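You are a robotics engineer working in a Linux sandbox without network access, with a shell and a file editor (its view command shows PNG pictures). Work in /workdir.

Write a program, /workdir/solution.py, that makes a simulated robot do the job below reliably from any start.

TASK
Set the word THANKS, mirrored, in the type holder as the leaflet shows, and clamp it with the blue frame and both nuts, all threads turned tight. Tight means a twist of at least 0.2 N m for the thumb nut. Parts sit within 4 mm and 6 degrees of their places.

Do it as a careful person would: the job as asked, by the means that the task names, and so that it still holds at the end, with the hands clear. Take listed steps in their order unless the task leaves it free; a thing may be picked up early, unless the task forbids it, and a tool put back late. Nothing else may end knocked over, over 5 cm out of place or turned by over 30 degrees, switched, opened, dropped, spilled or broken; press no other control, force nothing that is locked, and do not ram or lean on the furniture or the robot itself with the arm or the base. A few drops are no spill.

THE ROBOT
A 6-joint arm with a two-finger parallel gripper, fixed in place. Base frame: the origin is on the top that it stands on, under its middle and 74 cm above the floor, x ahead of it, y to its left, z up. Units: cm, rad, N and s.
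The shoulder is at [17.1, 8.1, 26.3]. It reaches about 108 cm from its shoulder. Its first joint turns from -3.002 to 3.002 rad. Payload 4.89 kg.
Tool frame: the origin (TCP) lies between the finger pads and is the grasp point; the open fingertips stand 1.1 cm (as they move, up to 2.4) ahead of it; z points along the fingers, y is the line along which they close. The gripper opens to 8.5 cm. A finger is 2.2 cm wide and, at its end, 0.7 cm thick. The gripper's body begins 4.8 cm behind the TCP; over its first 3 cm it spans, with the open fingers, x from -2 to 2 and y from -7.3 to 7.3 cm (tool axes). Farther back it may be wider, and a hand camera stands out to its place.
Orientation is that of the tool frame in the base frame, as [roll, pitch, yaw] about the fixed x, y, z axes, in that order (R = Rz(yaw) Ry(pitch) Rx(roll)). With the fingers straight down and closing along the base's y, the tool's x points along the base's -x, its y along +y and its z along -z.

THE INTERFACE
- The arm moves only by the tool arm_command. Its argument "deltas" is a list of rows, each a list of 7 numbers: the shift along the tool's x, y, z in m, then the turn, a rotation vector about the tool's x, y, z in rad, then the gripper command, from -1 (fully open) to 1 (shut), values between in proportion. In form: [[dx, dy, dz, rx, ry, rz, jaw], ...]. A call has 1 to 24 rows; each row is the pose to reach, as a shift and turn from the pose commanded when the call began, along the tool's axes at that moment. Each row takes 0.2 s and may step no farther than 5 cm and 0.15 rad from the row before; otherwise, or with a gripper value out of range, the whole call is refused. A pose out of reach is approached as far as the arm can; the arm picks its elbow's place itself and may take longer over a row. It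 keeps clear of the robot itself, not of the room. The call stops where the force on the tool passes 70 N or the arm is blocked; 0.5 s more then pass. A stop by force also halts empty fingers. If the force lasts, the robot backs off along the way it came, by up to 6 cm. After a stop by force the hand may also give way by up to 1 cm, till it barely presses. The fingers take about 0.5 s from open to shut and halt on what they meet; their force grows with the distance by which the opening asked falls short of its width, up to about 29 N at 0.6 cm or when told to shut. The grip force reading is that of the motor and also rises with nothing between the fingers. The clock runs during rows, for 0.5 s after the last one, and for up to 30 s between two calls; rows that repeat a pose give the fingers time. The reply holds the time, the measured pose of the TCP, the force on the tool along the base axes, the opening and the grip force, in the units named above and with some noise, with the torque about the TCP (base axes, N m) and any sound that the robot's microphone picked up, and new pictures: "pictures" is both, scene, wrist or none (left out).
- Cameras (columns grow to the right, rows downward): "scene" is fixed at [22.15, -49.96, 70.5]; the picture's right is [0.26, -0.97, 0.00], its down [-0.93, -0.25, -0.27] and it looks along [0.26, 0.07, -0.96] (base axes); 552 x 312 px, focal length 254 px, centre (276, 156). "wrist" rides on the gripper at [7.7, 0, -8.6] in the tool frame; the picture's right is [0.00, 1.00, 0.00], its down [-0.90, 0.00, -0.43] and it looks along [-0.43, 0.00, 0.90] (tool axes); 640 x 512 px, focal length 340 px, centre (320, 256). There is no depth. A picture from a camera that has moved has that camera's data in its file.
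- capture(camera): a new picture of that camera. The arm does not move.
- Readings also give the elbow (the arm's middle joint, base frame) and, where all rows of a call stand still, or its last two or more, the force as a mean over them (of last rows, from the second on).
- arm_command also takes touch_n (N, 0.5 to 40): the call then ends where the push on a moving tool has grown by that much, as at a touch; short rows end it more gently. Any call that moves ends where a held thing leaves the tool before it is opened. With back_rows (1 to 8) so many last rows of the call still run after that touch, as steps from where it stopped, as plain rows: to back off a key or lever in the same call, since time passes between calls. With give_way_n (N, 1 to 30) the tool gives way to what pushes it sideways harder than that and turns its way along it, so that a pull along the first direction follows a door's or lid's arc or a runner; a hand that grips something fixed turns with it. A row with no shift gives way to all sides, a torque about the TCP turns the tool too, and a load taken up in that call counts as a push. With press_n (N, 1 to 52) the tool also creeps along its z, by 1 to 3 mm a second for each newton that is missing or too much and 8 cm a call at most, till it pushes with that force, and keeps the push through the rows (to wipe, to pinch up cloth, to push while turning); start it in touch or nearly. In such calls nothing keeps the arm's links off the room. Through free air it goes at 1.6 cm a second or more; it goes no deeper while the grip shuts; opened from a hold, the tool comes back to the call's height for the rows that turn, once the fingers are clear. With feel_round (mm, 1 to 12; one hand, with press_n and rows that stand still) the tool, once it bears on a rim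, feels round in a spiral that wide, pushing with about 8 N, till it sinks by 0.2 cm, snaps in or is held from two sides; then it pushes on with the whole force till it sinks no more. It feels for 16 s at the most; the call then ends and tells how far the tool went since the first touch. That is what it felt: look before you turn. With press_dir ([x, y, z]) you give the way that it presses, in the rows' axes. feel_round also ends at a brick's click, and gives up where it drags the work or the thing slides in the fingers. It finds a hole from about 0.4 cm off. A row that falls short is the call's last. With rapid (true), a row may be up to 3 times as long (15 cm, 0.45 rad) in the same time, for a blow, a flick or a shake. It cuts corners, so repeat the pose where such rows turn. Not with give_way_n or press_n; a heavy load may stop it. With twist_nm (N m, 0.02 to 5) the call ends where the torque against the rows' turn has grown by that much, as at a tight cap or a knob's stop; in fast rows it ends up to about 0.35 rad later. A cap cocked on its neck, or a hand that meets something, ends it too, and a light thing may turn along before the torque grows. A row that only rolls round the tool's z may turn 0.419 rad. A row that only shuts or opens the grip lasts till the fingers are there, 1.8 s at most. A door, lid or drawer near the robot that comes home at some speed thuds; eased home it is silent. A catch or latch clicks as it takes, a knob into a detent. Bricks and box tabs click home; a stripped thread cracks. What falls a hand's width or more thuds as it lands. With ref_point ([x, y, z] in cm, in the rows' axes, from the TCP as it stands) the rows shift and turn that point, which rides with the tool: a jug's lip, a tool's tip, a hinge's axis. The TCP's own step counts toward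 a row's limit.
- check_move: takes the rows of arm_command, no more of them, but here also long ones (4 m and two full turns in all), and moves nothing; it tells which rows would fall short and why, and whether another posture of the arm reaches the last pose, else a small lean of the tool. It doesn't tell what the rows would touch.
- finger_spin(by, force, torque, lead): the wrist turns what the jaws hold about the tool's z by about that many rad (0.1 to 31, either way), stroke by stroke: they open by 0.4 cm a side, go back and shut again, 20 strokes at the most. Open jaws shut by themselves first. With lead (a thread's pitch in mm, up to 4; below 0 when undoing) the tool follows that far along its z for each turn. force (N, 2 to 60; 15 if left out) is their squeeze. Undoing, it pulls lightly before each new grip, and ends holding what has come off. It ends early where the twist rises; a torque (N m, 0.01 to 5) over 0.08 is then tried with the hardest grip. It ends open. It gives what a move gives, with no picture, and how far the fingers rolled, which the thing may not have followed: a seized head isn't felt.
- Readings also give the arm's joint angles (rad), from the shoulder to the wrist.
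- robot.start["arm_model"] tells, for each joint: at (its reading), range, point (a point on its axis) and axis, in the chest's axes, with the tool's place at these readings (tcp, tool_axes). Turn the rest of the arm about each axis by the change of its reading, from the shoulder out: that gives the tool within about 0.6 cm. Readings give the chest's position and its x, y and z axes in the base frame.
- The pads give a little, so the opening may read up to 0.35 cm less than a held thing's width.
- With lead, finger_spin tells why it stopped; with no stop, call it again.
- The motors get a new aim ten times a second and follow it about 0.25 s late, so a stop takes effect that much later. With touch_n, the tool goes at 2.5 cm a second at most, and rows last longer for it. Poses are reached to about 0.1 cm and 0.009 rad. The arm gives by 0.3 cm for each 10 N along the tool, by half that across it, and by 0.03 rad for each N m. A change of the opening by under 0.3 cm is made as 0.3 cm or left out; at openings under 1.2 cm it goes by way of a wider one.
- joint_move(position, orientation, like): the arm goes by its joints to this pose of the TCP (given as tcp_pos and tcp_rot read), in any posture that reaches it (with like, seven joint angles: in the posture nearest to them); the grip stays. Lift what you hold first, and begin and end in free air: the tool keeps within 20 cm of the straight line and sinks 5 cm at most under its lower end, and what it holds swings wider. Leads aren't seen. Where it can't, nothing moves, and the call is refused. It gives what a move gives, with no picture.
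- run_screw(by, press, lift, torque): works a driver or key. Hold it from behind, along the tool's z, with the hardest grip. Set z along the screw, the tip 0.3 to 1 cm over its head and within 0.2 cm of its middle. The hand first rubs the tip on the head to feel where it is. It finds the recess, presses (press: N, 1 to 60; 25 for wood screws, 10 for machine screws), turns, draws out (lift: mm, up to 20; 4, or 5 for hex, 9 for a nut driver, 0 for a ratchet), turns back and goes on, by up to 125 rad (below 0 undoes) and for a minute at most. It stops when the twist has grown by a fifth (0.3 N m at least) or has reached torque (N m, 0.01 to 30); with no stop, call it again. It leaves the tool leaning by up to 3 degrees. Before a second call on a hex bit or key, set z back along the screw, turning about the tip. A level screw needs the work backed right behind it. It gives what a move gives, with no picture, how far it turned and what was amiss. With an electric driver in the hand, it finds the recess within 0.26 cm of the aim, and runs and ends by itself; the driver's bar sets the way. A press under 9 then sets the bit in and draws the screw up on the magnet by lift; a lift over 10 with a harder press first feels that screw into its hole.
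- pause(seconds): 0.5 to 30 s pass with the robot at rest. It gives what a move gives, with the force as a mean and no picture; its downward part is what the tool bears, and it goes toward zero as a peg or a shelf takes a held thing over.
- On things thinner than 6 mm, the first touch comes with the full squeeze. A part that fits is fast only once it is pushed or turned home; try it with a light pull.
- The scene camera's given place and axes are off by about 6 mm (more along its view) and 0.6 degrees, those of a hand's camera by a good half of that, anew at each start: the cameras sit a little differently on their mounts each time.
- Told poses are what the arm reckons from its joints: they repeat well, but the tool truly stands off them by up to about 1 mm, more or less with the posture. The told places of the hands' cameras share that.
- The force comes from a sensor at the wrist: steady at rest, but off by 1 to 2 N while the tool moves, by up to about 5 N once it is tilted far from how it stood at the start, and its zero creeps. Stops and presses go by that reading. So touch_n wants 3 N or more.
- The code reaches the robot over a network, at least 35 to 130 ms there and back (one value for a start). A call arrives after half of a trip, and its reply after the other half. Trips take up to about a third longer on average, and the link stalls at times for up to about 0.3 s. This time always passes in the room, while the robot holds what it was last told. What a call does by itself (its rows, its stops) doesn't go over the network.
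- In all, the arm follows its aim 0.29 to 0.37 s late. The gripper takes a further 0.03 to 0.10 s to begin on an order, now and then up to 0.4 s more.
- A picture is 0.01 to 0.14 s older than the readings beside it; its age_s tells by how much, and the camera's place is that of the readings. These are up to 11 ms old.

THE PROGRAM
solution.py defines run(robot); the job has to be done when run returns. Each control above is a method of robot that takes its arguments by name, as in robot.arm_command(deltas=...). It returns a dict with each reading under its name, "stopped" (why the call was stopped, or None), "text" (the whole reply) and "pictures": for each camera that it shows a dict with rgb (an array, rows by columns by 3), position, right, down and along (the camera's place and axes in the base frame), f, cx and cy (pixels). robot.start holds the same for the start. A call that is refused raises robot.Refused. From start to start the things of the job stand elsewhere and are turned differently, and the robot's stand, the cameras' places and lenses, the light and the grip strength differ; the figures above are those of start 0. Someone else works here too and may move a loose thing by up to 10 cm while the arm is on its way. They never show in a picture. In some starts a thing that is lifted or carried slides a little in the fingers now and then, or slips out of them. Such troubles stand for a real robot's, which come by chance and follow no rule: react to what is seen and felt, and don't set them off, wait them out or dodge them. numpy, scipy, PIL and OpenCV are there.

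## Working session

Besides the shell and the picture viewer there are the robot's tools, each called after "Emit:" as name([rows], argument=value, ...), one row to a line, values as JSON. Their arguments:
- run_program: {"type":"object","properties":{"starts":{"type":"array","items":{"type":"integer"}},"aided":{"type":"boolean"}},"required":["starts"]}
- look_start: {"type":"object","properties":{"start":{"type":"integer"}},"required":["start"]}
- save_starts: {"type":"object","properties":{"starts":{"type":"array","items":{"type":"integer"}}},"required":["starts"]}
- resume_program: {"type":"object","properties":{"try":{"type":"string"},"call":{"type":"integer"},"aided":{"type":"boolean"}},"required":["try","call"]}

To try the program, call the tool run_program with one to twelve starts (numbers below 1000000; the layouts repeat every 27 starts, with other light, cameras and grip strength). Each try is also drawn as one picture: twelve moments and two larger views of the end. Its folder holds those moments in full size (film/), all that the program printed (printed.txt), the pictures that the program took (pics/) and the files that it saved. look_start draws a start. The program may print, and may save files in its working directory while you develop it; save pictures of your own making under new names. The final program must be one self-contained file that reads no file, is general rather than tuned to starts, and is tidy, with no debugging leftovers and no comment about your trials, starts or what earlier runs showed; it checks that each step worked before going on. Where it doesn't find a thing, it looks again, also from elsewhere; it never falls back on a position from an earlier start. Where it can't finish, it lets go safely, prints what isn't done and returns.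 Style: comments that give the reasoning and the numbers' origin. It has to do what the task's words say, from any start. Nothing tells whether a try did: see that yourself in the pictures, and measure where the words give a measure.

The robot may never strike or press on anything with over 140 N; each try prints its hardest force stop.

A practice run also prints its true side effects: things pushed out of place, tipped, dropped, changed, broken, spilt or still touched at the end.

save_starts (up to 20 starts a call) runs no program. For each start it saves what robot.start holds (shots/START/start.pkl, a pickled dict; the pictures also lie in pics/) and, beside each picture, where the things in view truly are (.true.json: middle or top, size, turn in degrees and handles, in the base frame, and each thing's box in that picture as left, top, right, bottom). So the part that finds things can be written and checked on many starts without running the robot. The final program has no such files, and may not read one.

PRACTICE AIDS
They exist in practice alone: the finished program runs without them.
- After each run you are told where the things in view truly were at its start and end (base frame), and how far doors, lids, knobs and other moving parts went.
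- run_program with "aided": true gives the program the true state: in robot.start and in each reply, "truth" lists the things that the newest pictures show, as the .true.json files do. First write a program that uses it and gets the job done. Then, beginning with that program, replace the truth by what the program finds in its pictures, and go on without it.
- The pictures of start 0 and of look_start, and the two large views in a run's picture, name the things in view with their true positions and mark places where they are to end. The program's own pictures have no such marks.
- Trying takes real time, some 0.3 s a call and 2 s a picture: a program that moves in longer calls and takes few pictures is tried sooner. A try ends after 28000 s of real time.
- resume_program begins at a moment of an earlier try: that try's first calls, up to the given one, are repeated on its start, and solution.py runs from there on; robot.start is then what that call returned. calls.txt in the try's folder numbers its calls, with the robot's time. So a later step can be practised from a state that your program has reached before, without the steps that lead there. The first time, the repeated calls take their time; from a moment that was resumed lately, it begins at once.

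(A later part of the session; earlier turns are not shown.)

```bash
cd /workdir && wc -l src/*.py && cat build.sh && grep -n "SURE" src/*.py
```

```text
  127 src/a_geometry.py
  223 src/b_arm.py
  171 src/c_parts.py
  176 src/d_camera.py
  130 src/e_finding.py
  216 src/f_small.py
  133 src/g_grips.py
  321 src/h_bench.py
  396 src/i_job.py
 1893 total
#!/bin/bash
cd /workdir
if [ "$1" = final ]; then cat src/*.py | grep -v '#D$' > solution.py; else cat src/*.py rec.py > solution.py; fi
python3 -c "import ast;ast.parse(open('solution.py').read())"; python3 -m pyflakes solution.py 2>/dev/null | head; wc -l solution.py
src/f_small.py:124:SURE = 0.7   # the merit above which a part counts as recognised
src/f_small.py:166:    if found and best_of(found).merit > SURE:
src/f_small.py:174:    if not found or best_of(found).merit < SURE:
src/f_small.py:194:    if best_of(found).merit < SURE:   # it may lean on something
src/h_bench.py:281:        if piece.merit > 0.6 and (piece.shape not in BLANKS.values() or piece.merit > SURE and piece.pose.tilt > 0.1):
```

```bash
cd /workdir && cat src/a_geometry.py src/b_arm.py src/c_parts.py
```

```text
"""Set THANKS, mirrored, in the type holder and clamp it with the frame and both nuts.

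The leaflet's order: S and K, N and A, H and T, the spacer, the frame, the nuts.
Seen with the handle pointing away, S stands at the left end of the pocket, the
spacer at the right end, and the letters' heads point to the handle.

All things are found with the hand camera.  The fits leave about 0.5 mm of play,
so each part is lined up in a picture that shows it in the fingers together with
the holder.  Lengths are in cm, angles in rad, forces in N.
"""
import collections
import functools
import itertools

import cv2
import numpy as np
from scipy.ndimage import gaussian_filter1d
from scipy.spatial.transform import Rotation

UP = np.array([0.0, 0.0, 1.0])
deg = np.radians


class Trouble(Exception):
    """A step cannot be done."""


class Mishap(Trouble):
    """A step went wrong in a way that a new try may mend."""


# ---------------------------------------------------------------- geometry

def turn(x=0.0, y=0.0, z=0.0):
    """The matrix of a rotation vector."""
    return cv2.Rodrigues(np.array([x, y, z], float))[0]


def turn_of(R):
    return Rotation.from_matrix(R).as_rotvec()


def norm(v):
    return float(np.linalg.norm(v))


def heading(v):
    return float(np.arctan2(v[1], v[0]))


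def ring(count, start=0.0):
    """So many angles, evenly round the circle."""
    return start + np.arange(count) * 2 * np.pi / count


class Pose:
    """A rigid placement; `pose @ x` carries another pose, or points, along."""

    def __init__(self, p=(0, 0, 0), R=np.eye(3)):
        self.p, self.R = np.array(p, float), np.array(R, float)

    def __matmul__(self, other):
        if isinstance(other, Pose):
            return Pose(self @ other.p, self.R @ other.R)
        return np.asarray(other, float) @ self.R.T + self.p

    def inv(self):
        return Pose(-self.R.T @ self.p, self.R.T)

    def nudged(self, step):
        """Shifted and turned by six numbers along the pose's own axes."""
        return self @ Pose(step[:3], turn(*step[3:]))

    def step_to(self, other):
        rel = self.inv() @ other
        return np.r_[rel.p, turn_of(rel.R)]

    def shifted(self, shift):
        return Pose(self.p + shift, self.R)

    def at_height(self, z):
        return Pose([self.p[0], self.p[1], z], self.R)

    def levelled(self):
        return flat(*self.p, self.yaw)

    @property
    def yaw(self):
        return heading(self.R[:, 0])

    @property
    def tilt(self):
        return float(np.arccos(np.clip(self.R[2, 2], -1, 1)))


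def flat(x, y, z=0.0, yaw=0.0):
    return Pose([x, y, z], turn(z=yaw))


def fingers_down(yaw):
    """Tool axes with the fingers straight down and the camera towards yaw."""
    return turn(z=yaw) @ np.diag([1.0, -1.0, -1.0])


def box(x, y, z):
    """A box as its lowest and highest corner; a single number stands for plus and minus."""
    return np.array([(-s, s) if np.isscalar(s) else sorted(s) for s in (x, y, z)], float).T


def corners(solid):
    return np.array(list(itertools.product(*solid.T)))


def placed(pose, solids):
    return [(pose, solid) for solid in solids]


def grown(solids, margin):
    return [(pose, solid + [[-margin], [margin]]) for pose, solid in solids]


def distance_to(points, solid):
    """Signed distance of points from a box."""
    d = np.maximum(solid[0] - points, points - solid[1])
    return np.linalg.norm(np.maximum(d, 0), axis=-1) + np.minimum(d.max(-1), 0)


# ---------------------------------------------------------------- the arm

# Link lengths as robot.start["arm_model"] gives them: the first axis at the
# shoulder's height, upper arm, forearm, and the wrist's three offsets.
SHOULDER = np.array([6.0, 0.0, 26.3])
UPPER_ARM, FOREARM, WRIST_SIDE, WRIST_OUT, WRIST_TO_TCP = 42.5, 39.2, 13.4, 10.0, 24.2
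ELBOW_RANGE = (0.22, 2.80)   # a little inside the joint's 0.03 to 2.86
ROLL_LIMIT = 3.02            # the last joint ends at 3.05
# The robot's stand and the foot of the mast on it, measured in pictures.
PEDESTAL, MAST = box((-20, 15.3), (-22, 14.5), (0, 10)), np.array([-8.0, -16.7])
# How near the robot lets itself come to the axes of mast and upper arm, as check_move tells.
MAST_RADIUS, HAND_TO_ARM, WRIST_TO_ARM = 3.5, 9.3, 7.6
WIDE = 8.5


def fingertip(opening):
    """How far the fingertips stand ahead of the TCP: they swing on a 5.7 cm link,
    from 1.1 cm when open to 2.4 cm when shut."""
    return 2.42 - 5.7 + np.sqrt(5.7 ** 2 - (opening / 2 - 0.63) ** 2)


def arm_axes(base, pitch):
    """Outward and sideways in the arm's plane, and the way of the wrist's middle link."""
    out = np.array([np.cos(base), np.sin(base), 0.0])
    return out, np.array([-out[1], out[0], 0.0]), out * np.cos(pitch) - UP * np.sin(pitch)


class Posture:
    """The elbow-up posture of a tool pose.  `wrist` is the tool's pitch in the arm's
    plane, its lean out of that plane and the last joint's angle."""

    def __init__(self, tool):
        x, z = tool.R[:, 0], tool.R[:, 2]
        self.centre = tool.p - WRIST_TO_TCP * z
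        v = self.centre - SHOULDER
        base = heading(v) - np.arcsin(WRIST_SIDE / max(norm(v[:2]), WRIST_SIDE))
        pitch = np.arctan2(-z @ arm_axes(base, 0)[0], -z[2])
        out, self.side, self.link = arm_axes(base, pitch)
        roll = np.arctan2(np.cross(x, self.link) @ z, -self.link @ x)
        self.wrist = np.array([pitch, -np.arcsin(np.clip(z @ self.side, -1, 1)), roll])
        v = v - WRIST_OUT * self.link
        cos = ((v @ out) ** 2 + v[2] ** 2 - UPPER_ARM ** 2 - FOREARM ** 2) / (2 * UPPER_ARM * FOREARM)
        self.bend = np.arccos(np.clip(cos, -1, 1))
        rise = np.arctan2(v @ out, v[2]) - np.arctan2(
            FOREARM * np.sin(self.bend), UPPER_ARM + FOREARM * np.cos(self.bend))
        self.elbow = SHOULDER + UPPER_ARM * (out * np.sin(rise) + UP * np.cos(rise))
        self.reachable = (ELBOW_RANGE[0] < self.bend < ELBOW_RANGE[1] and abs(roll) < ROLL_LIMIT
                          and abs(self.wrist[1]) < 1.1 and rise > -1.3)


def tool_from_wrist(p, wrist):
    """The inverse of Posture.wrist: the tool's pose at p."""
    pitch, lean, roll = wrist
    v = p - SHOULDER
    base = heading(v) - np.arcsin(np.clip((WRIST_SIDE - WRIST_TO_TCP * np.sin(lean)) / norm(v[:2]), -1, 1))
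    _, side, link = arm_axes(base, pitch)
    z = np.cross(side, link) * np.cos(lean) - side * np.sin(lean)
    x = turn(*(z * roll)) @ -link
    return Pose(p, np.column_stack([x, np.cross(z, x), z]))


@functools.lru_cache(None)
def hand_balls(opening):
    """The hand as balls (x, y, z, radius) in the tool frame; sizes from the robot's
    description and from pictures.  The fingers are exact, the rest has some margin."""
    o, tip = opening / 2, fingertip(opening)
    balls = [(x, s * (o + dy), tip - dz, 0.0) for s in (1, -1) for x in np.linspace(-1.1, 1.1, 5)
             for dy, dz in ((0, 0), (0.7, 0), (0, 0.7), (0.7, 0.7), (0, 1.3), (1.2, 1.3), (1.2, 2.2), (1.2, 3.1))]
    for s in (1, -1):
        balls += [(0, s * (o + 0.8), tip - 5.2, 1.9), (0, s * (4.4 + 0.2 * o), -6.5, 2.3), (0, s * 2, -7, 2.3)]
    balls += [(0, 0, -11.5, 4.2), (0, 0, -15.5, 4.6), (8.3, 0, -10.2, 3.0), (5, 0, -12, 2.5)]
    return np.array(balls)


class Room:
    """What the robot has to keep clear of: a floor, its stand and mast, its own upper arm
    and the given solids (pairs of pose and box)."""

    def __init__(self, solids, floor=0.0):
        poses, boxes = zip((Pose(), PEDESTAL), *solids)
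        self.places, self.axes = np.array([[pose.p] for pose in poses]), np.array([pose.R for pose in poses])
        self.boxes, self.floor = np.array(boxes).transpose(1, 0, 2)[:, :, None], floor

    def clearance(self, tool, opening, load=np.zeros((0, 3))):
        """The least gap at this pose, far below zero if it is out of reach.  `load` is
        points of a held part, in the tool frame."""
        posture = Posture(tool)
        if not posture.reachable:
            return -99.0
        hand = hand_balls(round(opening, 1))
        middle = posture.centre - WRIST_OUT * posture.link
        first = middle - WRIST_SIDE * posture.side
        wrist = [posture.centre + d * tool.R[:, 2] for d in (4, 0, -3)]
        wrist += [middle + d * posture.link for d in (5, 0, -2)]
        forearm = [first + d * posture.side for d in (9, 4.5, -2)]
        forearm += [first + t * (posture.elbow - first) for t in np.linspace(0, 1, 9)]
        points = np.vstack([tool @ load, tool @ hand[:, :3], wrist, forearm])
        # The links have a radius of 4 cm; the rest is margin.
        radii = np.r_[np.zeros(len(load)), hand[:, 3], [5.2] * len(wrist), [5.5] * len(forearm)]
        gaps = np.min([distance_to((points - self.places) @ self.axes, self.boxes).min(0), points[:, 2] - self.floor,
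                       np.linalg.norm(points[:, :2] - MAST, axis=1) - MAST_RADIUS], axis=0) - radii
        # The upper arm swings in the same plane as the hand.
        upper = SHOULDER + WRIST_SIDE * posture.side + np.outer(np.linspace(0, 0.6, 5), posture.elbow - SHOULDER)
        apart = (np.linalg.norm(points[:, None] - upper, axis=2).min(1) - radii)[:-len(forearm)]
        return min(gaps.min(), apart[:-len(wrist)].min() - HAND_TO_ARM, apart[-len(wrist):].min() - WRIST_TO_ARM)


def sweep(start, end, step, turn_step=0.13):
    """Poses along the straight line from start to end, one for each row.  The wrist's
    angles change evenly, so the last joint never passes through its stop."""
    w0, w1 = Posture(start).wrist, Posture(end).wrist
    count = max(1, int(np.ceil(norm(end.p - start.p) / step)), int(norm(turn_of(start.R.T @ end.R)) / turn_step))
    while True:
        poses = [tool_from_wrist(start.p + t * (end.p - start.p), w0 + t * (w1 - w0))
                 for t in np.linspace(0, 1, count + 1)]
        worst = max(norm(turn_of(a.R.T @ b.R)) for a, b in zip(poses, poses[1:]))
        if worst <= turn_step or count > 200:
            return poses[1:]
        count = max(count + 1, int(count * worst / turn_step))


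def route(start, end, clearance):
    """Poses to go by in straight lines, ending with `end`.  Detours are grown from both
    ends: first lifts, then places drawn by lot.  None if there is no way."""
    ends = [(pose, max(0.7 - clearance(pose), 0)) for pose in (start, end)]

    def free(pose):
        # 0.5 has to be left; near an end that has less, that much less.
        excuses = [lack * (1 - np.linalg.norm(near.step_to(pose) * [1, 1, 1, 6, 6, 6]) / 14) for near, lack in ends]
        return clearance(pose) + np.clip(max(excuses), 0, 6) > 0.5

    def clear(a, b):
        poses = sweep(a, b, 1.5, 0.08)
        return all(free(pose) for pose in poses[::4] + poses[2::4] + poses[1::2])

    def detours():
        for lift in (4, 9, 16, 26):
            for pose in (start, end):
                yield pose.shifted(UP * lift)
        lot = np.random.default_rng(0)
        wrists = np.array([Posture(pose).wrist for pose in (start, end)])
        for count in range(500):
            t, stray = lot.choice([0, 0.5, 1]), min(0.3 + count / 100, 1.3)
            p = start.p + t * (end.p - start.p) + stray * lot.uniform([-20, -20, -3], [20, 20, 22])
            wrist = wrists[0] + lot.choice([t, lot.random()]) * (wrists[1] - wrists[0])
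            yield tool_from_wrist(p, wrist * [lot.random(), lot.random(), 1] + stray * lot.normal(0, [0.2, 0.1, 0.5]))

    if clear(start, end):
        return [end]
    trees = [[start]], [[end]]
    for via in detours():
        if free(via):
            out, back = links = [next((path for path in tree[:12] if clear(path[-1], via)), None) for tree in trees]
            if out and back:
                return out[1:] + [via] + back[::-1]
            for tree, path in zip(trees, links):
                if path:
                    tree.append(path + [via])
    return None


class Arm:
    """Moves given as poses in the base frame, each from the last reading."""

    def __init__(self, robot):
        self.robot, self.reply, self.jaw = robot, robot.start, -1.0
        self.stalls = []   # places beyond which the arm would not go

    @property
    def tool(self):
        return Pose(self.reply["tcp_pos"], Rotation.from_euler("xyz", self.reply["tcp_rot"]).as_matrix())

    @property
    def opening(self):
        return self.reply["opening"]

    def send(self, poses, **options):
        """One call; tells why it was stopped, if it was."""
        tool = self.tool
        rows = [[*map(float, tool.step_to(pose) * [0.01, 0.01, 0.01, 1, 1, 1]), self.jaw] for pose in poses]
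        self.reply = self.robot.arm_command(deltas=rows, **options)
        if any(key.startswith("out of reach") for key in self.reply):
            self.stalls.append(self.tool.p)
            raise Mishap("the arm could not reach a pose")
        return self.reply["stopped"]

    def follow(self, poses, **options):
        """Any number of rows.  Each call starts from where the last one really ended."""
        for first in range(0, len(poses), 22):
            lead_in = sweep(self.tool, poses[first], 4.6, 0.135)
            if len(lead_in) > 3:
                raise Mishap("the arm strayed from its way")
            stopped = self.send(lead_in + poses[first + 1:first + 22], **options)
            if stopped:
                return stopped
        return None

    def line(self, target, step=3.0, **options):
        return self.follow(sweep(self.tool, target, step), **options)

    def settle(self, target):
        """A move ends up to 1 mm and 0.009 rad off; take that out by the readings."""
        for _ in range(4):
            miss = self.tool.step_to(target)
            if norm(miss[:3]) < 0.022 and norm(miss[3:]) < 0.002:
                return
            self.follow(sweep(self.tool, target, 1.0) + [target])

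    def wait(self, rows=3, **options):
        return self.send([self.tool] * rows, **options)

    def set_opening(self, opening):
        jaw = float(np.clip(1 - 2 * opening / WIDE, -1, 1))
        if jaw != self.jaw:
            self.jaw = jaw
            self.wait()

    def spin(self, angle, twist, pitch):
        """Run a nut along its thread; the fingers are left open."""
        self.reply = self.robot.finger_spin(by=angle, torque=twist, lead=pitch)
        self.jaw = 1 - 2 * self.opening / WIDE


# ---------------------------------------------------------------- the parts
# All sizes were measured by fitting these outlines to close pictures from many sides.

def outline(points, z, spacing, margin=0.0):
    """Samples (place, direction) along a closed polygon at height z."""
    points = np.array(points, float)
    rows = []
    for a, b in zip(points, np.roll(points, -1, axis=0)):
        length = norm(b - a)
        count = int(round((length - 2 * margin) / spacing))
        for t in (np.arange(count) + 0.5) / max(count, 1):
            rows.append([*(a + (b - a) * (margin + t * (length - 2 * margin)) / length), z, *((b - a) / length), 0])
    return np.array(rows)


def rectangle(hx, hy):
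    return [(hx, hy), (-hx, hy), (-hx, -hy), (hx, -hy)]


def circle(x, radius, z, count):
    return np.array([[x + radius * np.cos(a), radius * np.sin(a), z, -np.sin(a), np.cos(a), 0] for a in ring(count)])


def uprights(hx, hy, heights):
    return np.array([[x, y, z, 0, 0, 1] for x, y in rectangle(hx, hy) for z in heights])


def walls(outer_x, outer_y, inner_x, inner_y, z):
    """A plate with a rectangular opening, as four boxes."""
    return ([box(outer_x, (s * inner_y, s * outer_y), z) for s in (1, -1)]
            + [box((s * inner_x, s * outer_x), outer_y, z) for s in (1, -1)])


class Shape:
    """A part's edges and the boxes that it fills.  `bold` edges are plain in any light
    and lead the fit; `bright` edges are bold ones with the brighter side to their left;
    `rods` are pairs of samples along an axis and a radius, and their outlines are bold too.
    The parts that are handled also have a colour, a height, the width by which they are
    set, and the turns about their z that leave them looking the same."""

    def __init__(self, name, solids, bold=(), fine=(), bright=(), rods=(),
                 colour=None, top=0.0, width=0.0, turns=(0.0,)):
        self.name, self.colour, self.top, self.width, self.turns = name, colour, top, width, turns
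        groups = [(g, kind, 0.0) for kind, gs in enumerate((fine, bold, bright)) for g in gs]
        groups += [(axis, 1, side * radius) for axis, radius in rods for side in (1, -1)]
        self.edges = np.vstack([g for g, _, _ in groups])
        self.kind, self.aside = np.vstack([[(kind, aside)] * len(g) for g, kind, aside in groups]).T
        self.solids = self.hides = solids


POCKET_X, POCKET_Y, POCKET_FLOOR, PLATE_TOP = 6.53, 1.55, 0.8, 1.4
STUD_X, STUD_TOP = 10.45, 3.2
STUDS = [("S", -STUD_X), ("spacer", STUD_X)]
HOLDER_RIM = outline(rectangle(12.47, 2.93), 0.76, 0.4, 0.25)
STUD_TIPS = [circle(s * STUD_X, 0.195, 3.13, 10) for s in (1, -1)]
HANDLE = np.array([[0, y, 1.05, 0, 1, 0] for y in np.linspace(7.7, 12.7, 16)]), 1.03
HOLDER = Shape(
    "holder",
    [box(1.15, (3, 13.5), (0, 2.3)), box(12.4, 2.9, (0, 0.75))] + walls(12.07, 2.11, POCKET_X, POCKET_Y, (0, PLATE_TOP))
    + [box((s * STUD_X - 0.3, s * STUD_X + 0.3), 0.3, (0, 3.1)) for s in (1, -1)],
    bold=[HOLDER_RIM], rods=[HANDLE],
    fine=[outline(rectangle(12.07, 2.11), PLATE_TOP, 0.5, 0.25)] + STUD_TIPS
    + [outline(rectangle(POCKET_X, POCKET_Y), z, 0.35, 0.2) for z in (PLATE_TOP, POCKET_FLOOR)])
HOLDER.hides = HOLDER.solids[1:] + [box(1.15, (3, 4.7), (0, 1.4))]

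FRAME_LAID, FRAME_SEAT = 1.2, 1.45   # its underside on its wooden rest and on the holder
FRAME = Shape(
    "frame", walls(11.8, 2.0, 6.57, 1.16, (0, 0.43)), colour="blue", top=0.5, width=4.0, turns=ring(2),
    bold=[outline(rectangle(11.87, 2.02), 0.44, 0.4, 0.25), outline(rectangle(6.57, 1.16), 0.44, 0.35, 0.2)],
    fine=[outline(rectangle(11.8, 2.0), 0, 0.5, 0.25), outline(rectangle(6.57, 1.16), 0, 0.5, 0.2)]
    + [circle(s * STUD_X, 0.336, 0.44, 14) for s in (1, -1)])

REST_SOLIDS = [box(8.4, 1.1, (0, 1.15))] + [box((s * 7.0, s * 8.4), 3.5, (0, 1.15)) for s in (1, -1)]

NUT_RADIUS, NUT_HIGH = 1.29, 1.3
NUT_START, NUT_SEAT = 2.53, 1.95   # its underside where the thread begins, and on the frame
NUT = Shape(
    "nut", [box(x, y, (0, NUT_HIGH)) for x, y in ((1.25, 0.5), (0.95, 0.95), (0.5, 1.25))],
    colour="grey", top=NUT_HIGH, width=2 * NUT_RADIUS, turns=ring(24),
    bold=[circle(0, NUT_RADIUS, NUT_HIGH, 40), circle(0, 0.32, NUT_HIGH, 20)])
NUT.hides = []

BOARD_FLOOR = 0.8   # the wooden board; the rims on two of its sides are 1.2 high
BOARD = Shape(
    "board", [box(10.5, 9.5, (0, BOARD_FLOOR))] + [box((s * 9.8, s * 10.5), 9.5, (0, 1.2)) for s in (1, -1)],
    bold=[outline(rectangle(10.5, 9.5), 0.9, 0.8, 0.5)])

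# The leaflet stands on its front edge, along x, and leans back towards +y on two props.
LEAFLET_SHEET = Pose(R=turn(x=-np.arctan2(16, 26.5)))
LEAFLET = Shape("leaflet", [], bold=[outline([(21, 31), (-21, 31), (-21, 0), (21, 0)], 0, 1.0, 0.5)])
LEAFLET.edges = np.hstack([(LEAFLET_SHEET @ Pose(R=turn(x=np.pi / 2))) @ part for part in np.hsplit(LEAFLET.edges, 2)])
LEAFLET_SOLIDS = [(LEAFLET_SHEET, box(21, (0, 0.6), (0, 31))), (Pose(), box(21, (0, 19.3), (0, 0.5))),
                  (Pose(), box(15, (6, 19.3), (0, 9))), (Pose(), box(15, (11, 19.3), (0, 18)))]

# The faces of the type, mirrored as they are cast, in tenths of a mm; the head is
# towards +y.  Outlines run anticlockwise, the A's hole clockwise.
HALF_S = [(-57, 50), (-34, 33), (-25, 44), (-14, 49), (0, 51), (12, 50), (22, 46), (30, 37), (30, 30), (22, 22),
          (13, 18), (-24, 12), (-42, 2), (-56, -13), (-62, -33), (-56, -54), (-40, -71), (-22, -79), (0, -82),
          (24, -78), (45, -67)]
FACES = {
    "S": [HALF_S + [(-x, -y) for x, y in HALF_S]],
    "K": [[(-79, 82), (-3, 12), (-79, -77), (-79, -82), (-42, -82), (21, -9), (48, -33), (48, -82), (79, -82),
           (79, 82), (48, 82), (48, 10), (-35, 82)]],
    "N": [[(94, 82), (53, 82), (-63, -45), (-63, 82), (-94, 82), (-94, -82), (-53, -82), (63, 45), (63, -82),
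           (94, -82)]],
    "A": [[(-20, 82), (-85, -82), (-52, -82), (-37, -47), (37, -47), (52, -82), (85, -82), (20, 82)],
          [(0, 50), (25, -16), (-25, -16)]],
    "H": [[(90, 82), (58, 82), (58, 15), (-58, 15), (-58, 82), (-90, 82), (-90, -82), (-58, -82), (-58, -15),
           (58, -15), (58, -82), (90, -82)]],
    "T": [[(74, 82), (-74, 82), (-74, 51), (-16, 51), (-16, -82), (16, -82), (16, 51), (74, 51)]],
    "E": [[(59, 82), (-59, 82), (-59, 51), (27, 51), (27, 15), (-44, 15), (-44, -16), (27, -16), (27, -51),
           (-59, -51), (-59, -82), (59, -82)]],
    "L": [[(54, 82), (22, 82), (22, -51), (-54, -51), (-54, -82), (54, -82)]],
}
FOOT_Y, FOOT_HIGH, BODY_Y, FACE_Z = 1.5, 0.6, 1.1, 2.5


class Sort(Shape):
    """A piece of type: a foot that fills the pocket's width, a narrower body that the
    frame's window goes over, and, but for the spacer, a raised face on a dark ground."""

    def __init__(self, name, width, top):
        self.half = h = width / 2
        self.face = [np.array(line) / 100 for line in FACES.get(name, [])]
        body = [outline(rectangle(h, FOOT_Y - 0.01), z, 0.2, 0.15) for z in (0.03, FOOT_HIGH - 0.03)]
        body += [outline(rectangle(h - 0.01, BODY_Y - 0.01), top - 0.06, 0.2, 0.15),
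                 uprights(h - 0.01, BODY_Y - 0.01, np.arange(0.85, top - 0.2, 0.2)),
                 uprights(h - 0.01, FOOT_Y - 0.01, (0.2, 0.4))]
        face = [outline(line, FACE_Z, 0.14) for line in self.face]
        edges = dict(fine=body, bright=face) if face else dict(bold=body)
        super().__init__(name, [box(h, FOOT_Y, (0, FOOT_HIGH)), box(h, BODY_Y, (0, top))], **edges,
                         colour="dark" if name == "spacer" else "brass", top=top, width=2 * BODY_Y,
                         turns=ring(2 if name in ("S", "N", "H") or not face else 1))
        self.hides = [box(h - 0.02, FOOT_Y - 0.02, (0.04, FOOT_HIGH - 0.04)),
                      box(h - 0.02, BODY_Y - 0.02, (0.04, top - 0.07))]


SORTS = {name: Sort(name, width, 2.3) for name, width in
         dict(S=1.6, K=1.9, N=2.2, A=2.0, H=2.1, T=1.8, E=1.5, L=1.4).items()}
SORTS["spacer"] = Sort("spacer", 1.2, 2.1)
BLANKS = {name: Sort("letter", 2 * SORTS[name].half, 2.35) for name in FACES}   # for faces that cannot be read
ROW = ["S", "K", "N", "A", "H", "T", "spacer"]   # along the holder's x; the handle is towards +y
ROW_X = {name: -6.5 + sum(2 * SORTS[other].half for other in ROW[:i]) + SORTS[name].half for i, name in enumerate(ROW)}

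# The frame hides the pocket; the faces of the set letters are the plainest marks then.
FRAMED = Shape(
    "holder", HOLDER.hides, bold=[HOLDER_RIM], rods=[HANDLE],
    bright=[SORTS[name].edges[SORTS[name].kind == 2] + [x, 0, POCKET_FLOOR, 0, 0, 0] for name, x in ROW_X.items()
            if name in FACES],
    fine=STUD_TIPS + [outline(rectangle(11.87, 2.02), FRAME_SEAT + 0.44, 0.4, 0.25)])


class Piece:
    """A part at a pose; `merit` is how well its shape met the pictures there."""

    def __init__(self, shape, pose, merit=0.0):
        self.shape, self.pose, self.merit = shape, pose, merit
        self.name = shape.name

    @property
    def centre(self):
        return self.pose @ [0, 0, self.shape.top / 2]

    @property
    def solids(self):
        return placed(self.pose, self.shape.solids)

    def carried_by(self, pose):
        return Piece(self.shape, pose @ self.pose, self.merit)
```

```bash
cd /workdir && cat src/d_camera.py src/e_finding.py
```

```text
# ---------------------------------------------------------------- the hand camera

CAMERA_TILT = np.arctan2(0.43, 0.9025)
TOLD_MOUNT = Pose([7.68, 0, -8.6], turn(y=-CAMERA_TILT) @ turn(z=np.pi / 2))


def hand_boxes(opening):
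    """What the camera sees of the fingers and their links, in the tool frame."""
    o, tip = opening / 2, fingertip(opening)
    parts = [(1.1, (o, o + 0.7), (tip - 4.3, tip)), (1.1, (o + 0.3, o + 1.25), (tip - 4.3, tip - 1.2)),
             (1.6, (o, o + 2.4), (tip - 7, tip - 3.9)), (1.6, (o, o + 4), (-7.5, tip - 4.7)),
             (1.6, (o, 7.3), (-7.5, -4.5)), (2.0, (0, o), (-7.5, -5.2))]
    return [box(x, (s * y[0], s * y[1]), z) for x, y, z in parts for s in (1, -1)]


def hidden(points, eye, solids):
    """Which points have a box between them and the eye."""
    out = np.zeros(len(points), bool)
    for pose, solid in solids:
        start, way = (points - pose.p) @ pose.R, (eye - points) @ pose.R + 1e-9
        low, high = (solid[0] + 0.004 - start) / way, (solid[1] - 0.004 - start) / way
        enter, leave = np.minimum(low, high).max(1), np.maximum(low, high).min(1)
        out |= (enter < leave) & (leave > 0) & (enter < 1)
    return out


class View:
    """A picture of the hand camera and where it was taken."""

    def __init__(self, picture, tool, opening, mount):
        self.image = picture["rgb"].astype(np.float32)
        self.f, self.centre = picture["f"], np.array([picture["cx"], picture["cy"]]) - 0.5
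        self.size = np.array(self.image.shape[1::-1])
        self.tool, self.hand = tool, placed(tool, hand_boxes(opening))
        self.colours = {}
        self.remount(mount)

    def remount(self, mount):
        self.camera = self.tool @ mount
        self.blocked = self.cover(self.hand, 5)

    def project(self, points):
        q = (np.asarray(points) - self.camera.p) @ self.camera.R
        return self.centre + self.f * q[..., :2] / np.maximum(q[..., 2:], 0.5)

    def ray(self, pixel):
        return self.camera.R @ np.r_[(np.asarray(pixel) - self.centre) / self.f, 1.0]

    def on_level(self, pixel, z):
        ray = self.ray(pixel)
        return self.camera.p + ray * (z - self.camera.p[2]) / ray[2]

    def in_picture(self, pixels, margin=4):
        return ((pixels > margin) & (pixels < self.size - 1 - margin)).all(-1)

    def shows(self, point, hiders=()):
        point = np.reshape(point, (1, 3))
        return bool(self.in_picture(self.project(point), 15)[0]
                    and not hidden(point, self.camera.p, self.hand + list(hiders))[0])

    def sample(self, pixels, image=None, method=cv2.INTER_LINEAR):
        pixels = pixels.astype(np.float32)
        return cv2.remap(self.image if image is None else image, pixels[..., 0], pixels[..., 1], method,
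                         borderMode=cv2.BORDER_REPLICATE)

    def cover(self, solids, grow=0):
        """The mask of the pixels that these boxes fill."""
        mask = np.zeros(self.image.shape[:2], np.uint8)
        for pose, solid in solids:
            hull = cv2.convexHull(np.round(self.project(pose @ corners(solid)) * 8).astype(np.int32))
            cv2.fillConvexPoly(mask, hull, 1, shift=3)
        return cv2.dilate(mask, np.ones((2 * grow + 1,) * 2, np.uint8)).astype(bool)


class Match:
    """A shape's edges looked up in a view, within `reach` pixels across each edge."""

    def __init__(self, view, shape, pose, reach, hiders=(), least_kind=0):
        points, ways = pose @ shape.edges[:, :3], shape.edges[:, 3:] @ pose.R.T
        aside = np.cross(ways, points - view.camera.p)
        points = points + aside * (shape.aside / (np.linalg.norm(aside, axis=1) + 1e-9))[:, None]
        pixels = view.project(points)
        keep = (shape.kind >= least_kind) & view.in_picture(pixels, reach + 3)
        keep &= ~hidden(points, view.camera.p, placed(pose, shape.hides) + view.hand + list(hiders))
        points, ways, pixels, self.kind = points[keep], ways[keep], pixels[keep], shape.kind[keep]
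        self.miss = self.weight = np.zeros(0)
        self.by_pose = self.by_camera = np.zeros((0, 6))
        if not keep.any():
            return
        along = view.project(points + 0.01 * ways) - pixels
        along /= np.linalg.norm(along, axis=1, keepdims=True) + 1e-9
        across = np.c_[along[:, 1], -along[:, 0]]   # to the left of the edge, as seen
        steps = np.arange(-reach - 2, reach + 2.01, 0.5)
        line = pixels[:, None] + steps[None, :, None] * across[:, None]
        profile = sum(view.sample(line + side * along[:, None], method=cv2.INTER_CUBIC) for side in (-1.2, 0, 1.2)) / 3
        slope = 2 * gaussian_filter1d(profile, 1.2, axis=1, order=1, mode="nearest")
        strength = np.where(self.kind[:, None] == 2, slope.sum(2) / np.sqrt(3), np.linalg.norm(slope, axis=2))
        inner = strength[:, 1:-1]
        peaks = (inner >= strength[:, :-2]) & (inner > strength[:, 2:]) & (abs(steps[1:-1]) <= reach)
        merit = inner * peaks * np.exp(-(steps[1:-1] / reach) ** 2)
        rows, best = np.arange(len(points)), merit.argmax(1) + 1
        a, b, c = (strength[rows, best + i] for i in (-1, 0, 1))
        found = merit.max(1) > 0
        self.miss = np.where(found, steps[best] + 0.25 * (a - c) / np.minimum(a - 2 * b + c, -1e-6), 0.0)
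        self.weight = found * np.clip((b - 2) / (2 + 0.08 * profile.mean((1, 2))), 0, 1)
        # How the edge moves across itself with a shift and turn of the part or the camera.
        q = (points - view.camera.p) @ view.camera.R
        g = view.f / q[:, 2:] * np.c_[across, -(across * q[:, :2]).sum(1) / q[:, 2]]
        self.by_camera = -np.c_[g, np.cross(q, g)]
        g = g @ view.camera.R.T
        self.by_pose = np.c_[g, np.cross(points - pose.p, g)]

    def agreement(self):
        """For each edge sample: 1 where a clear edge lies right on it."""
        return self.weight * np.exp(-(self.miss / 1.0) ** 2)


def robust_step(slopes, misses, weights, offset, spread, reach):
    """The least-squares step that outliers cannot pull far; `offset` is how far the
    unknowns already are from what was expected, within about `spread`."""
    step, scale = np.zeros(len(spread)), max(0.5, reach / 3)
    for i in range(4):
        # Neighbouring samples err together, so each counts as good to a pixel only.
        w = weights / (1 + ((misses - slopes @ step) / (scale * (2 if i == 0 else 1))) ** 2)
        step = np.linalg.solve(slopes.T @ (slopes * w[:, None]) + np.diag(1 / spread ** 2),
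                               slopes.T @ (w * misses) - offset / spread ** 2)
    return step


def lying(shift, turning):
    """How well a thing's pose is known when it lies on a level of known height."""
    return np.array([shift, shift, 1e-3, 1e-4, 1e-4, turning])


def fit(views, shape, start, spread, reaches, hiders=(), axes=np.eye(3)):
    """Pull a shape onto the edges in the views, the search narrowing as `reaches` says.
    `spread` is the start's uncertainty along and about `axes`.  Returns the pose and
    the share of the bold edges that were met."""
    pose, basis = start, np.kron(np.eye(2), axes)
    for reach in reaches:
        matches = [Match(view, shape, pose, reach, hiders, int(reach > 3)) for view in views]
        offset = np.r_[pose.p - start.p, turn_of(pose.R @ start.R.T)] @ basis
        step = basis @ robust_step(
            np.vstack([m.by_pose for m in matches]) @ basis, np.concatenate([m.miss for m in matches]),
            np.concatenate([m.weight for m in matches]), offset, np.asarray(spread, float), reach)
        pose = Pose(pose.p + step[:3], turn(*step[3:]) @ pose.R)
    met = np.concatenate([Match(view, shape, pose, 2, hiders, 1).agreement() for view in views])
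    return pose, float(met.mean()) if len(met) >= 12 else 0.0


def calibrate(views, things):
    """Find the camera's true place on the hand, which is some 5 mm off the told one.
    `things` are pairs of shape and rough pose, lying at known heights; only the right
    mount makes all views agree on them.  Returns the mount and the things' poses."""
    mount, poses = TOLD_MOUNT, [pose for _, pose in things]
    spread = np.r_[[0.4] * 3, [0.008] * 3, np.tile(lying(3.0, 0.3), len(things))]
    for reach in (24, 16, 12, 12, 8, 8, 6, 4, 3, 2, 2):
        slopes, misses, weights = [], [], []
        for view in views:
            view.remount(mount)
            for i, (shape, _) in enumerate(things):
                m = Match(view, shape, poses[i], reach, least_kind=int(reach > 3))
                block = np.zeros((len(m.miss), len(spread)))
                block[:, :6], block[:, 6 + 6 * i:12 + 6 * i] = m.by_camera, m.by_pose
                slopes.append(block)
                misses.append(m.miss)
                weights.append(m.weight)
        offset = np.r_[TOLD_MOUNT.step_to(mount), np.zeros(6 * len(things))]
        step = robust_step(np.vstack(slopes), np.concatenate(misses), np.concatenate(weights), offset, spread, reach)
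        mount = mount.nudged(step[:6])
        poses = [Pose(pose.p + s[:3], turn(*s[3:]) @ pose.R) for pose, s in zip(poses, step[6:].reshape(-1, 6))]
    for view in views:
        view.remount(mount)
    return mount, poses


# ---------------------------------------------------------------- finding the large things

def tint(image):
    """Logarithms of red to green, of blue to green, and of green: the first two stay the same in shade."""
    red, green, blue = np.log(cv2.GaussianBlur(image, (0, 0), 0.7) + 4).transpose(2, 0, 1)
    return np.array([red - green, blue - green, green])


def table_tint(views):
    """The green table is the reference that takes out the camera's colour cast and brightness."""
    t = np.hstack([tint(view.image)[:, ::4, ::4].reshape(3, -1) for view in views])
    return np.median(t[:, (t[0] < -0.1) & (t[1] > -0.45) & (t[1] < 0.2) & (t[2] > 3.5)], axis=1)


def colours(image, table):
    """Masks of the materials.  The limits lie midway between the tints measured on them."""
    red, blue, light = tint(image) - table[:, None, None]
    brass = (blue < -0.75) & (red - 0.4 * blue < 1.9) & (light > -1.1)
    brass = cv2.morphologyEx(brass.astype(np.uint8), cv2.MORPH_CLOSE, np.ones((3, 3), np.uint8)) > 0
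    return dict(green=(red > -0.45) & (red < 0.14) & (abs(blue) < 0.2) & (light > -0.9),
                wood=(red > 0.3) & (red < 0.75) & (blue < -0.07) & (blue > -0.62) & (light > -0.25),
                grey=(red > 0.15) & (red < 0.6) & (blue > -0.07) & (blue < 0.4) & (light > -1.5),
                blue=(blue > 0.55) & (red < 0.15) & (light > -2.2),
                brown=(red > 0.58) & (blue < 0.05) & (light < 0.2),
                dark=light < -0.85, brass=brass)


class TopView:
    """The views laid together on a level, as seen from straight above."""
    CELL = 0.4

    def __init__(self, views, hiders=(), x=(-28, 66), y=(-112, 22)):
        self.views, self.hiders = views, list(hiders)
        self.places = np.dstack(np.meshgrid(np.arange(*x, self.CELL), np.arange(*y, self.CELL)))
        self.levels = {}

    def sights(self, z):
        """For each view: where the cells lie in it, and how much it counts there."""
        if z not in self.levels:
            points = np.dstack([self.places, np.full(self.places.shape[:2], z)])
            self.levels[z] = []
            for view in self.views:
                pixels, ray = view.project(points), view.camera.p - points
                seen = view.in_picture(pixels) & (ray @ view.camera.R[:, 2] < 0)
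                seen &= view.sample(pixels, view.blocked.astype(np.uint8), cv2.INTER_NEAREST) == 0
                seen[seen] = ~hidden(points[seen], view.camera.p, self.hiders)
                self.levels[z].append((pixels, seen * (ray[..., 2] / np.linalg.norm(ray, axis=2)) ** 4))
        return self.levels[z]

    def share(self, colour, z):
        """For each cell: the share of the views that show this colour there."""
        total = sum(weight for _, weight in self.sights(z))
        found = sum(weight * view.sample(pixels, view.colours[colour].astype(np.float32))
                    for view, (pixels, weight) in zip(self.views, self.sights(z)))
        return (found / np.maximum(total, 0.02)).astype(np.float32)

    def cell(self, point):
        """The row and column of the cell under a point."""
        index = np.round((point[:2] - self.places[0, 0]) / self.CELL).astype(int)[::-1]
        return tuple(np.clip(index, 0, np.subtract(self.places.shape[:2], 1)))

    def depth_in(self, mask):
        """For each cell: how far it is from the nearest cell outside the mask."""
        return cv2.distanceTransform(mask.astype(np.uint8), cv2.DIST_L2, 5) * self.CELL

    def patch(self, reach):
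        steps = np.arange(-np.ceil(reach / self.CELL), np.ceil(reach / self.CELL) + 1) * self.CELL
        return np.dstack(np.meshgrid(steps, steps))

    def covered(self, solids, margin=0.0):
        """The cells under these boxes."""
        points = np.dstack([self.places, np.zeros(self.places.shape[:2])])
        mask = np.zeros(points.shape[:2], bool)
        for pose, solid in solids:
            mask |= distance_to((pose.inv() @ points)[..., :2], solid[:, :2]) < margin
        return mask

    def search(self, zones, yaws, within):
        """The place and yaw where a pattern is met best, and how well, from 0 to 1.  A zone
        is a colour, a level, and the rectangles (x range, y range) that show it."""
        boxes = [[box(x, y, 0)[:, :2] for x, y in areas] for _, _, areas in zones]
        patch = self.patch(max(np.linalg.norm(abs(b).max(0)) for group in boxes for b in group))
        layers = [self.share(colour, z) for colour, z, _ in zones]
        best = (0.0, Pose())
        for yaw in yaws:
            local, score = patch @ turn(z=yaw)[:2, :2], 0
            for layer, group in zip(layers, boxes):
                kernel = np.any([distance_to(local, b) <= 0 for b in group], axis=0).astype(np.float32)
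                score = score + cv2.filter2D(layer, -1, kernel / kernel.sum(), borderType=cv2.BORDER_CONSTANT)
            cell = np.unravel_index((score * within).argmax(), score.shape)
            if score[cell] / len(zones) > best[0]:
                best = (float(score[cell]) / len(zones), flat(*self.places[cell], 0, yaw))
        return best

    def table(self):
        """For each cell: how far inside the table it lies.  The table is square to the
        robot, and takes in all large green stretches."""
        green = cv2.morphologyEx((self.share("green", 0) > 0.6).astype(np.uint8), cv2.MORPH_OPEN, np.ones((5, 5)))
        _, labels, stats, _ = cv2.connectedComponentsWithStats(green)
        large = np.flatnonzero(stats[1:, cv2.CC_STAT_AREA] * self.CELL ** 2 > 150) + 1
        places = self.places[np.isin(labels, large)]
        return -distance_to(self.places, np.array([places.min(0), places.max(0)]))

    def spots(self, colour, floor):
        """Blobs of a small part's size, as (rank, point).  Those with bare floor all
        round them rank first; true parts reach 0.3 to 1."""
        distance, z = np.linalg.norm(self.patch(3.4), axis=2), 1.7 if colour == "brass" else 1.3
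        core, rim = distance < 1.0, (distance > 2.3) & (distance < 3.4)
        score = cv2.filter2D(self.share(colour, z), -1, core / core.sum() - rim / rim.sum())
        score = cv2.GaussianBlur(score, (0, 0), 1.0)
        peaks = (score == cv2.dilate(score, np.ones((9, 9), np.uint8))) & (score > 0.12)
        rank = score * (0.2 + cv2.filter2D(floor, -1, rim / rim.sum()))
        return [(float(r), np.r_[p, z]) for r, p in zip(rank[peaks], self.places[peaks])]


def border(x, y, near, far):
    """The strips round a rectangle, from near to far outside it."""
    return ([(x, (s * (y + near), s * (y + far))) for s in (1, -1)]
            + [((s * (x + near), s * (x + far)), y) for s in (1, -1)])


# What the large things look like from above; the steel may be anything from black to white.
HOLDER_LOOKS = [("grey", 0.9, [(12.2, 2.7)]), ("brown", 1.3, [(0.8, (8, 13))]),
                ("green", 0.9, border(12.5, 3.0, 0.5, 1.5))]
FRAME_LOOKS = [("blue", 1.6, [((s * 6.9, s * 11.6), 1.8) for s in (1, -1)]), ("blue", 1.6, border(6.5, 1.16, 0.1, 0.7))]
BOARD_LOOKS = [("wood", 0.9, border(9.2, 8.2, 0.0, 1.2)), ("green", 0.9, border(10.5, 9.5, 0.2, 1.4))]
LEAFLET_LOOKS = [("grey", 0, [(20.5, (0.3, 2.5))]), ("green", 0, [(21, (-2.0, -0.3))]),
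                 ("green", 0, [((s * 21.5, s * 23.5), (-1.0, 0.6)) for s in (1, -1)])]
```

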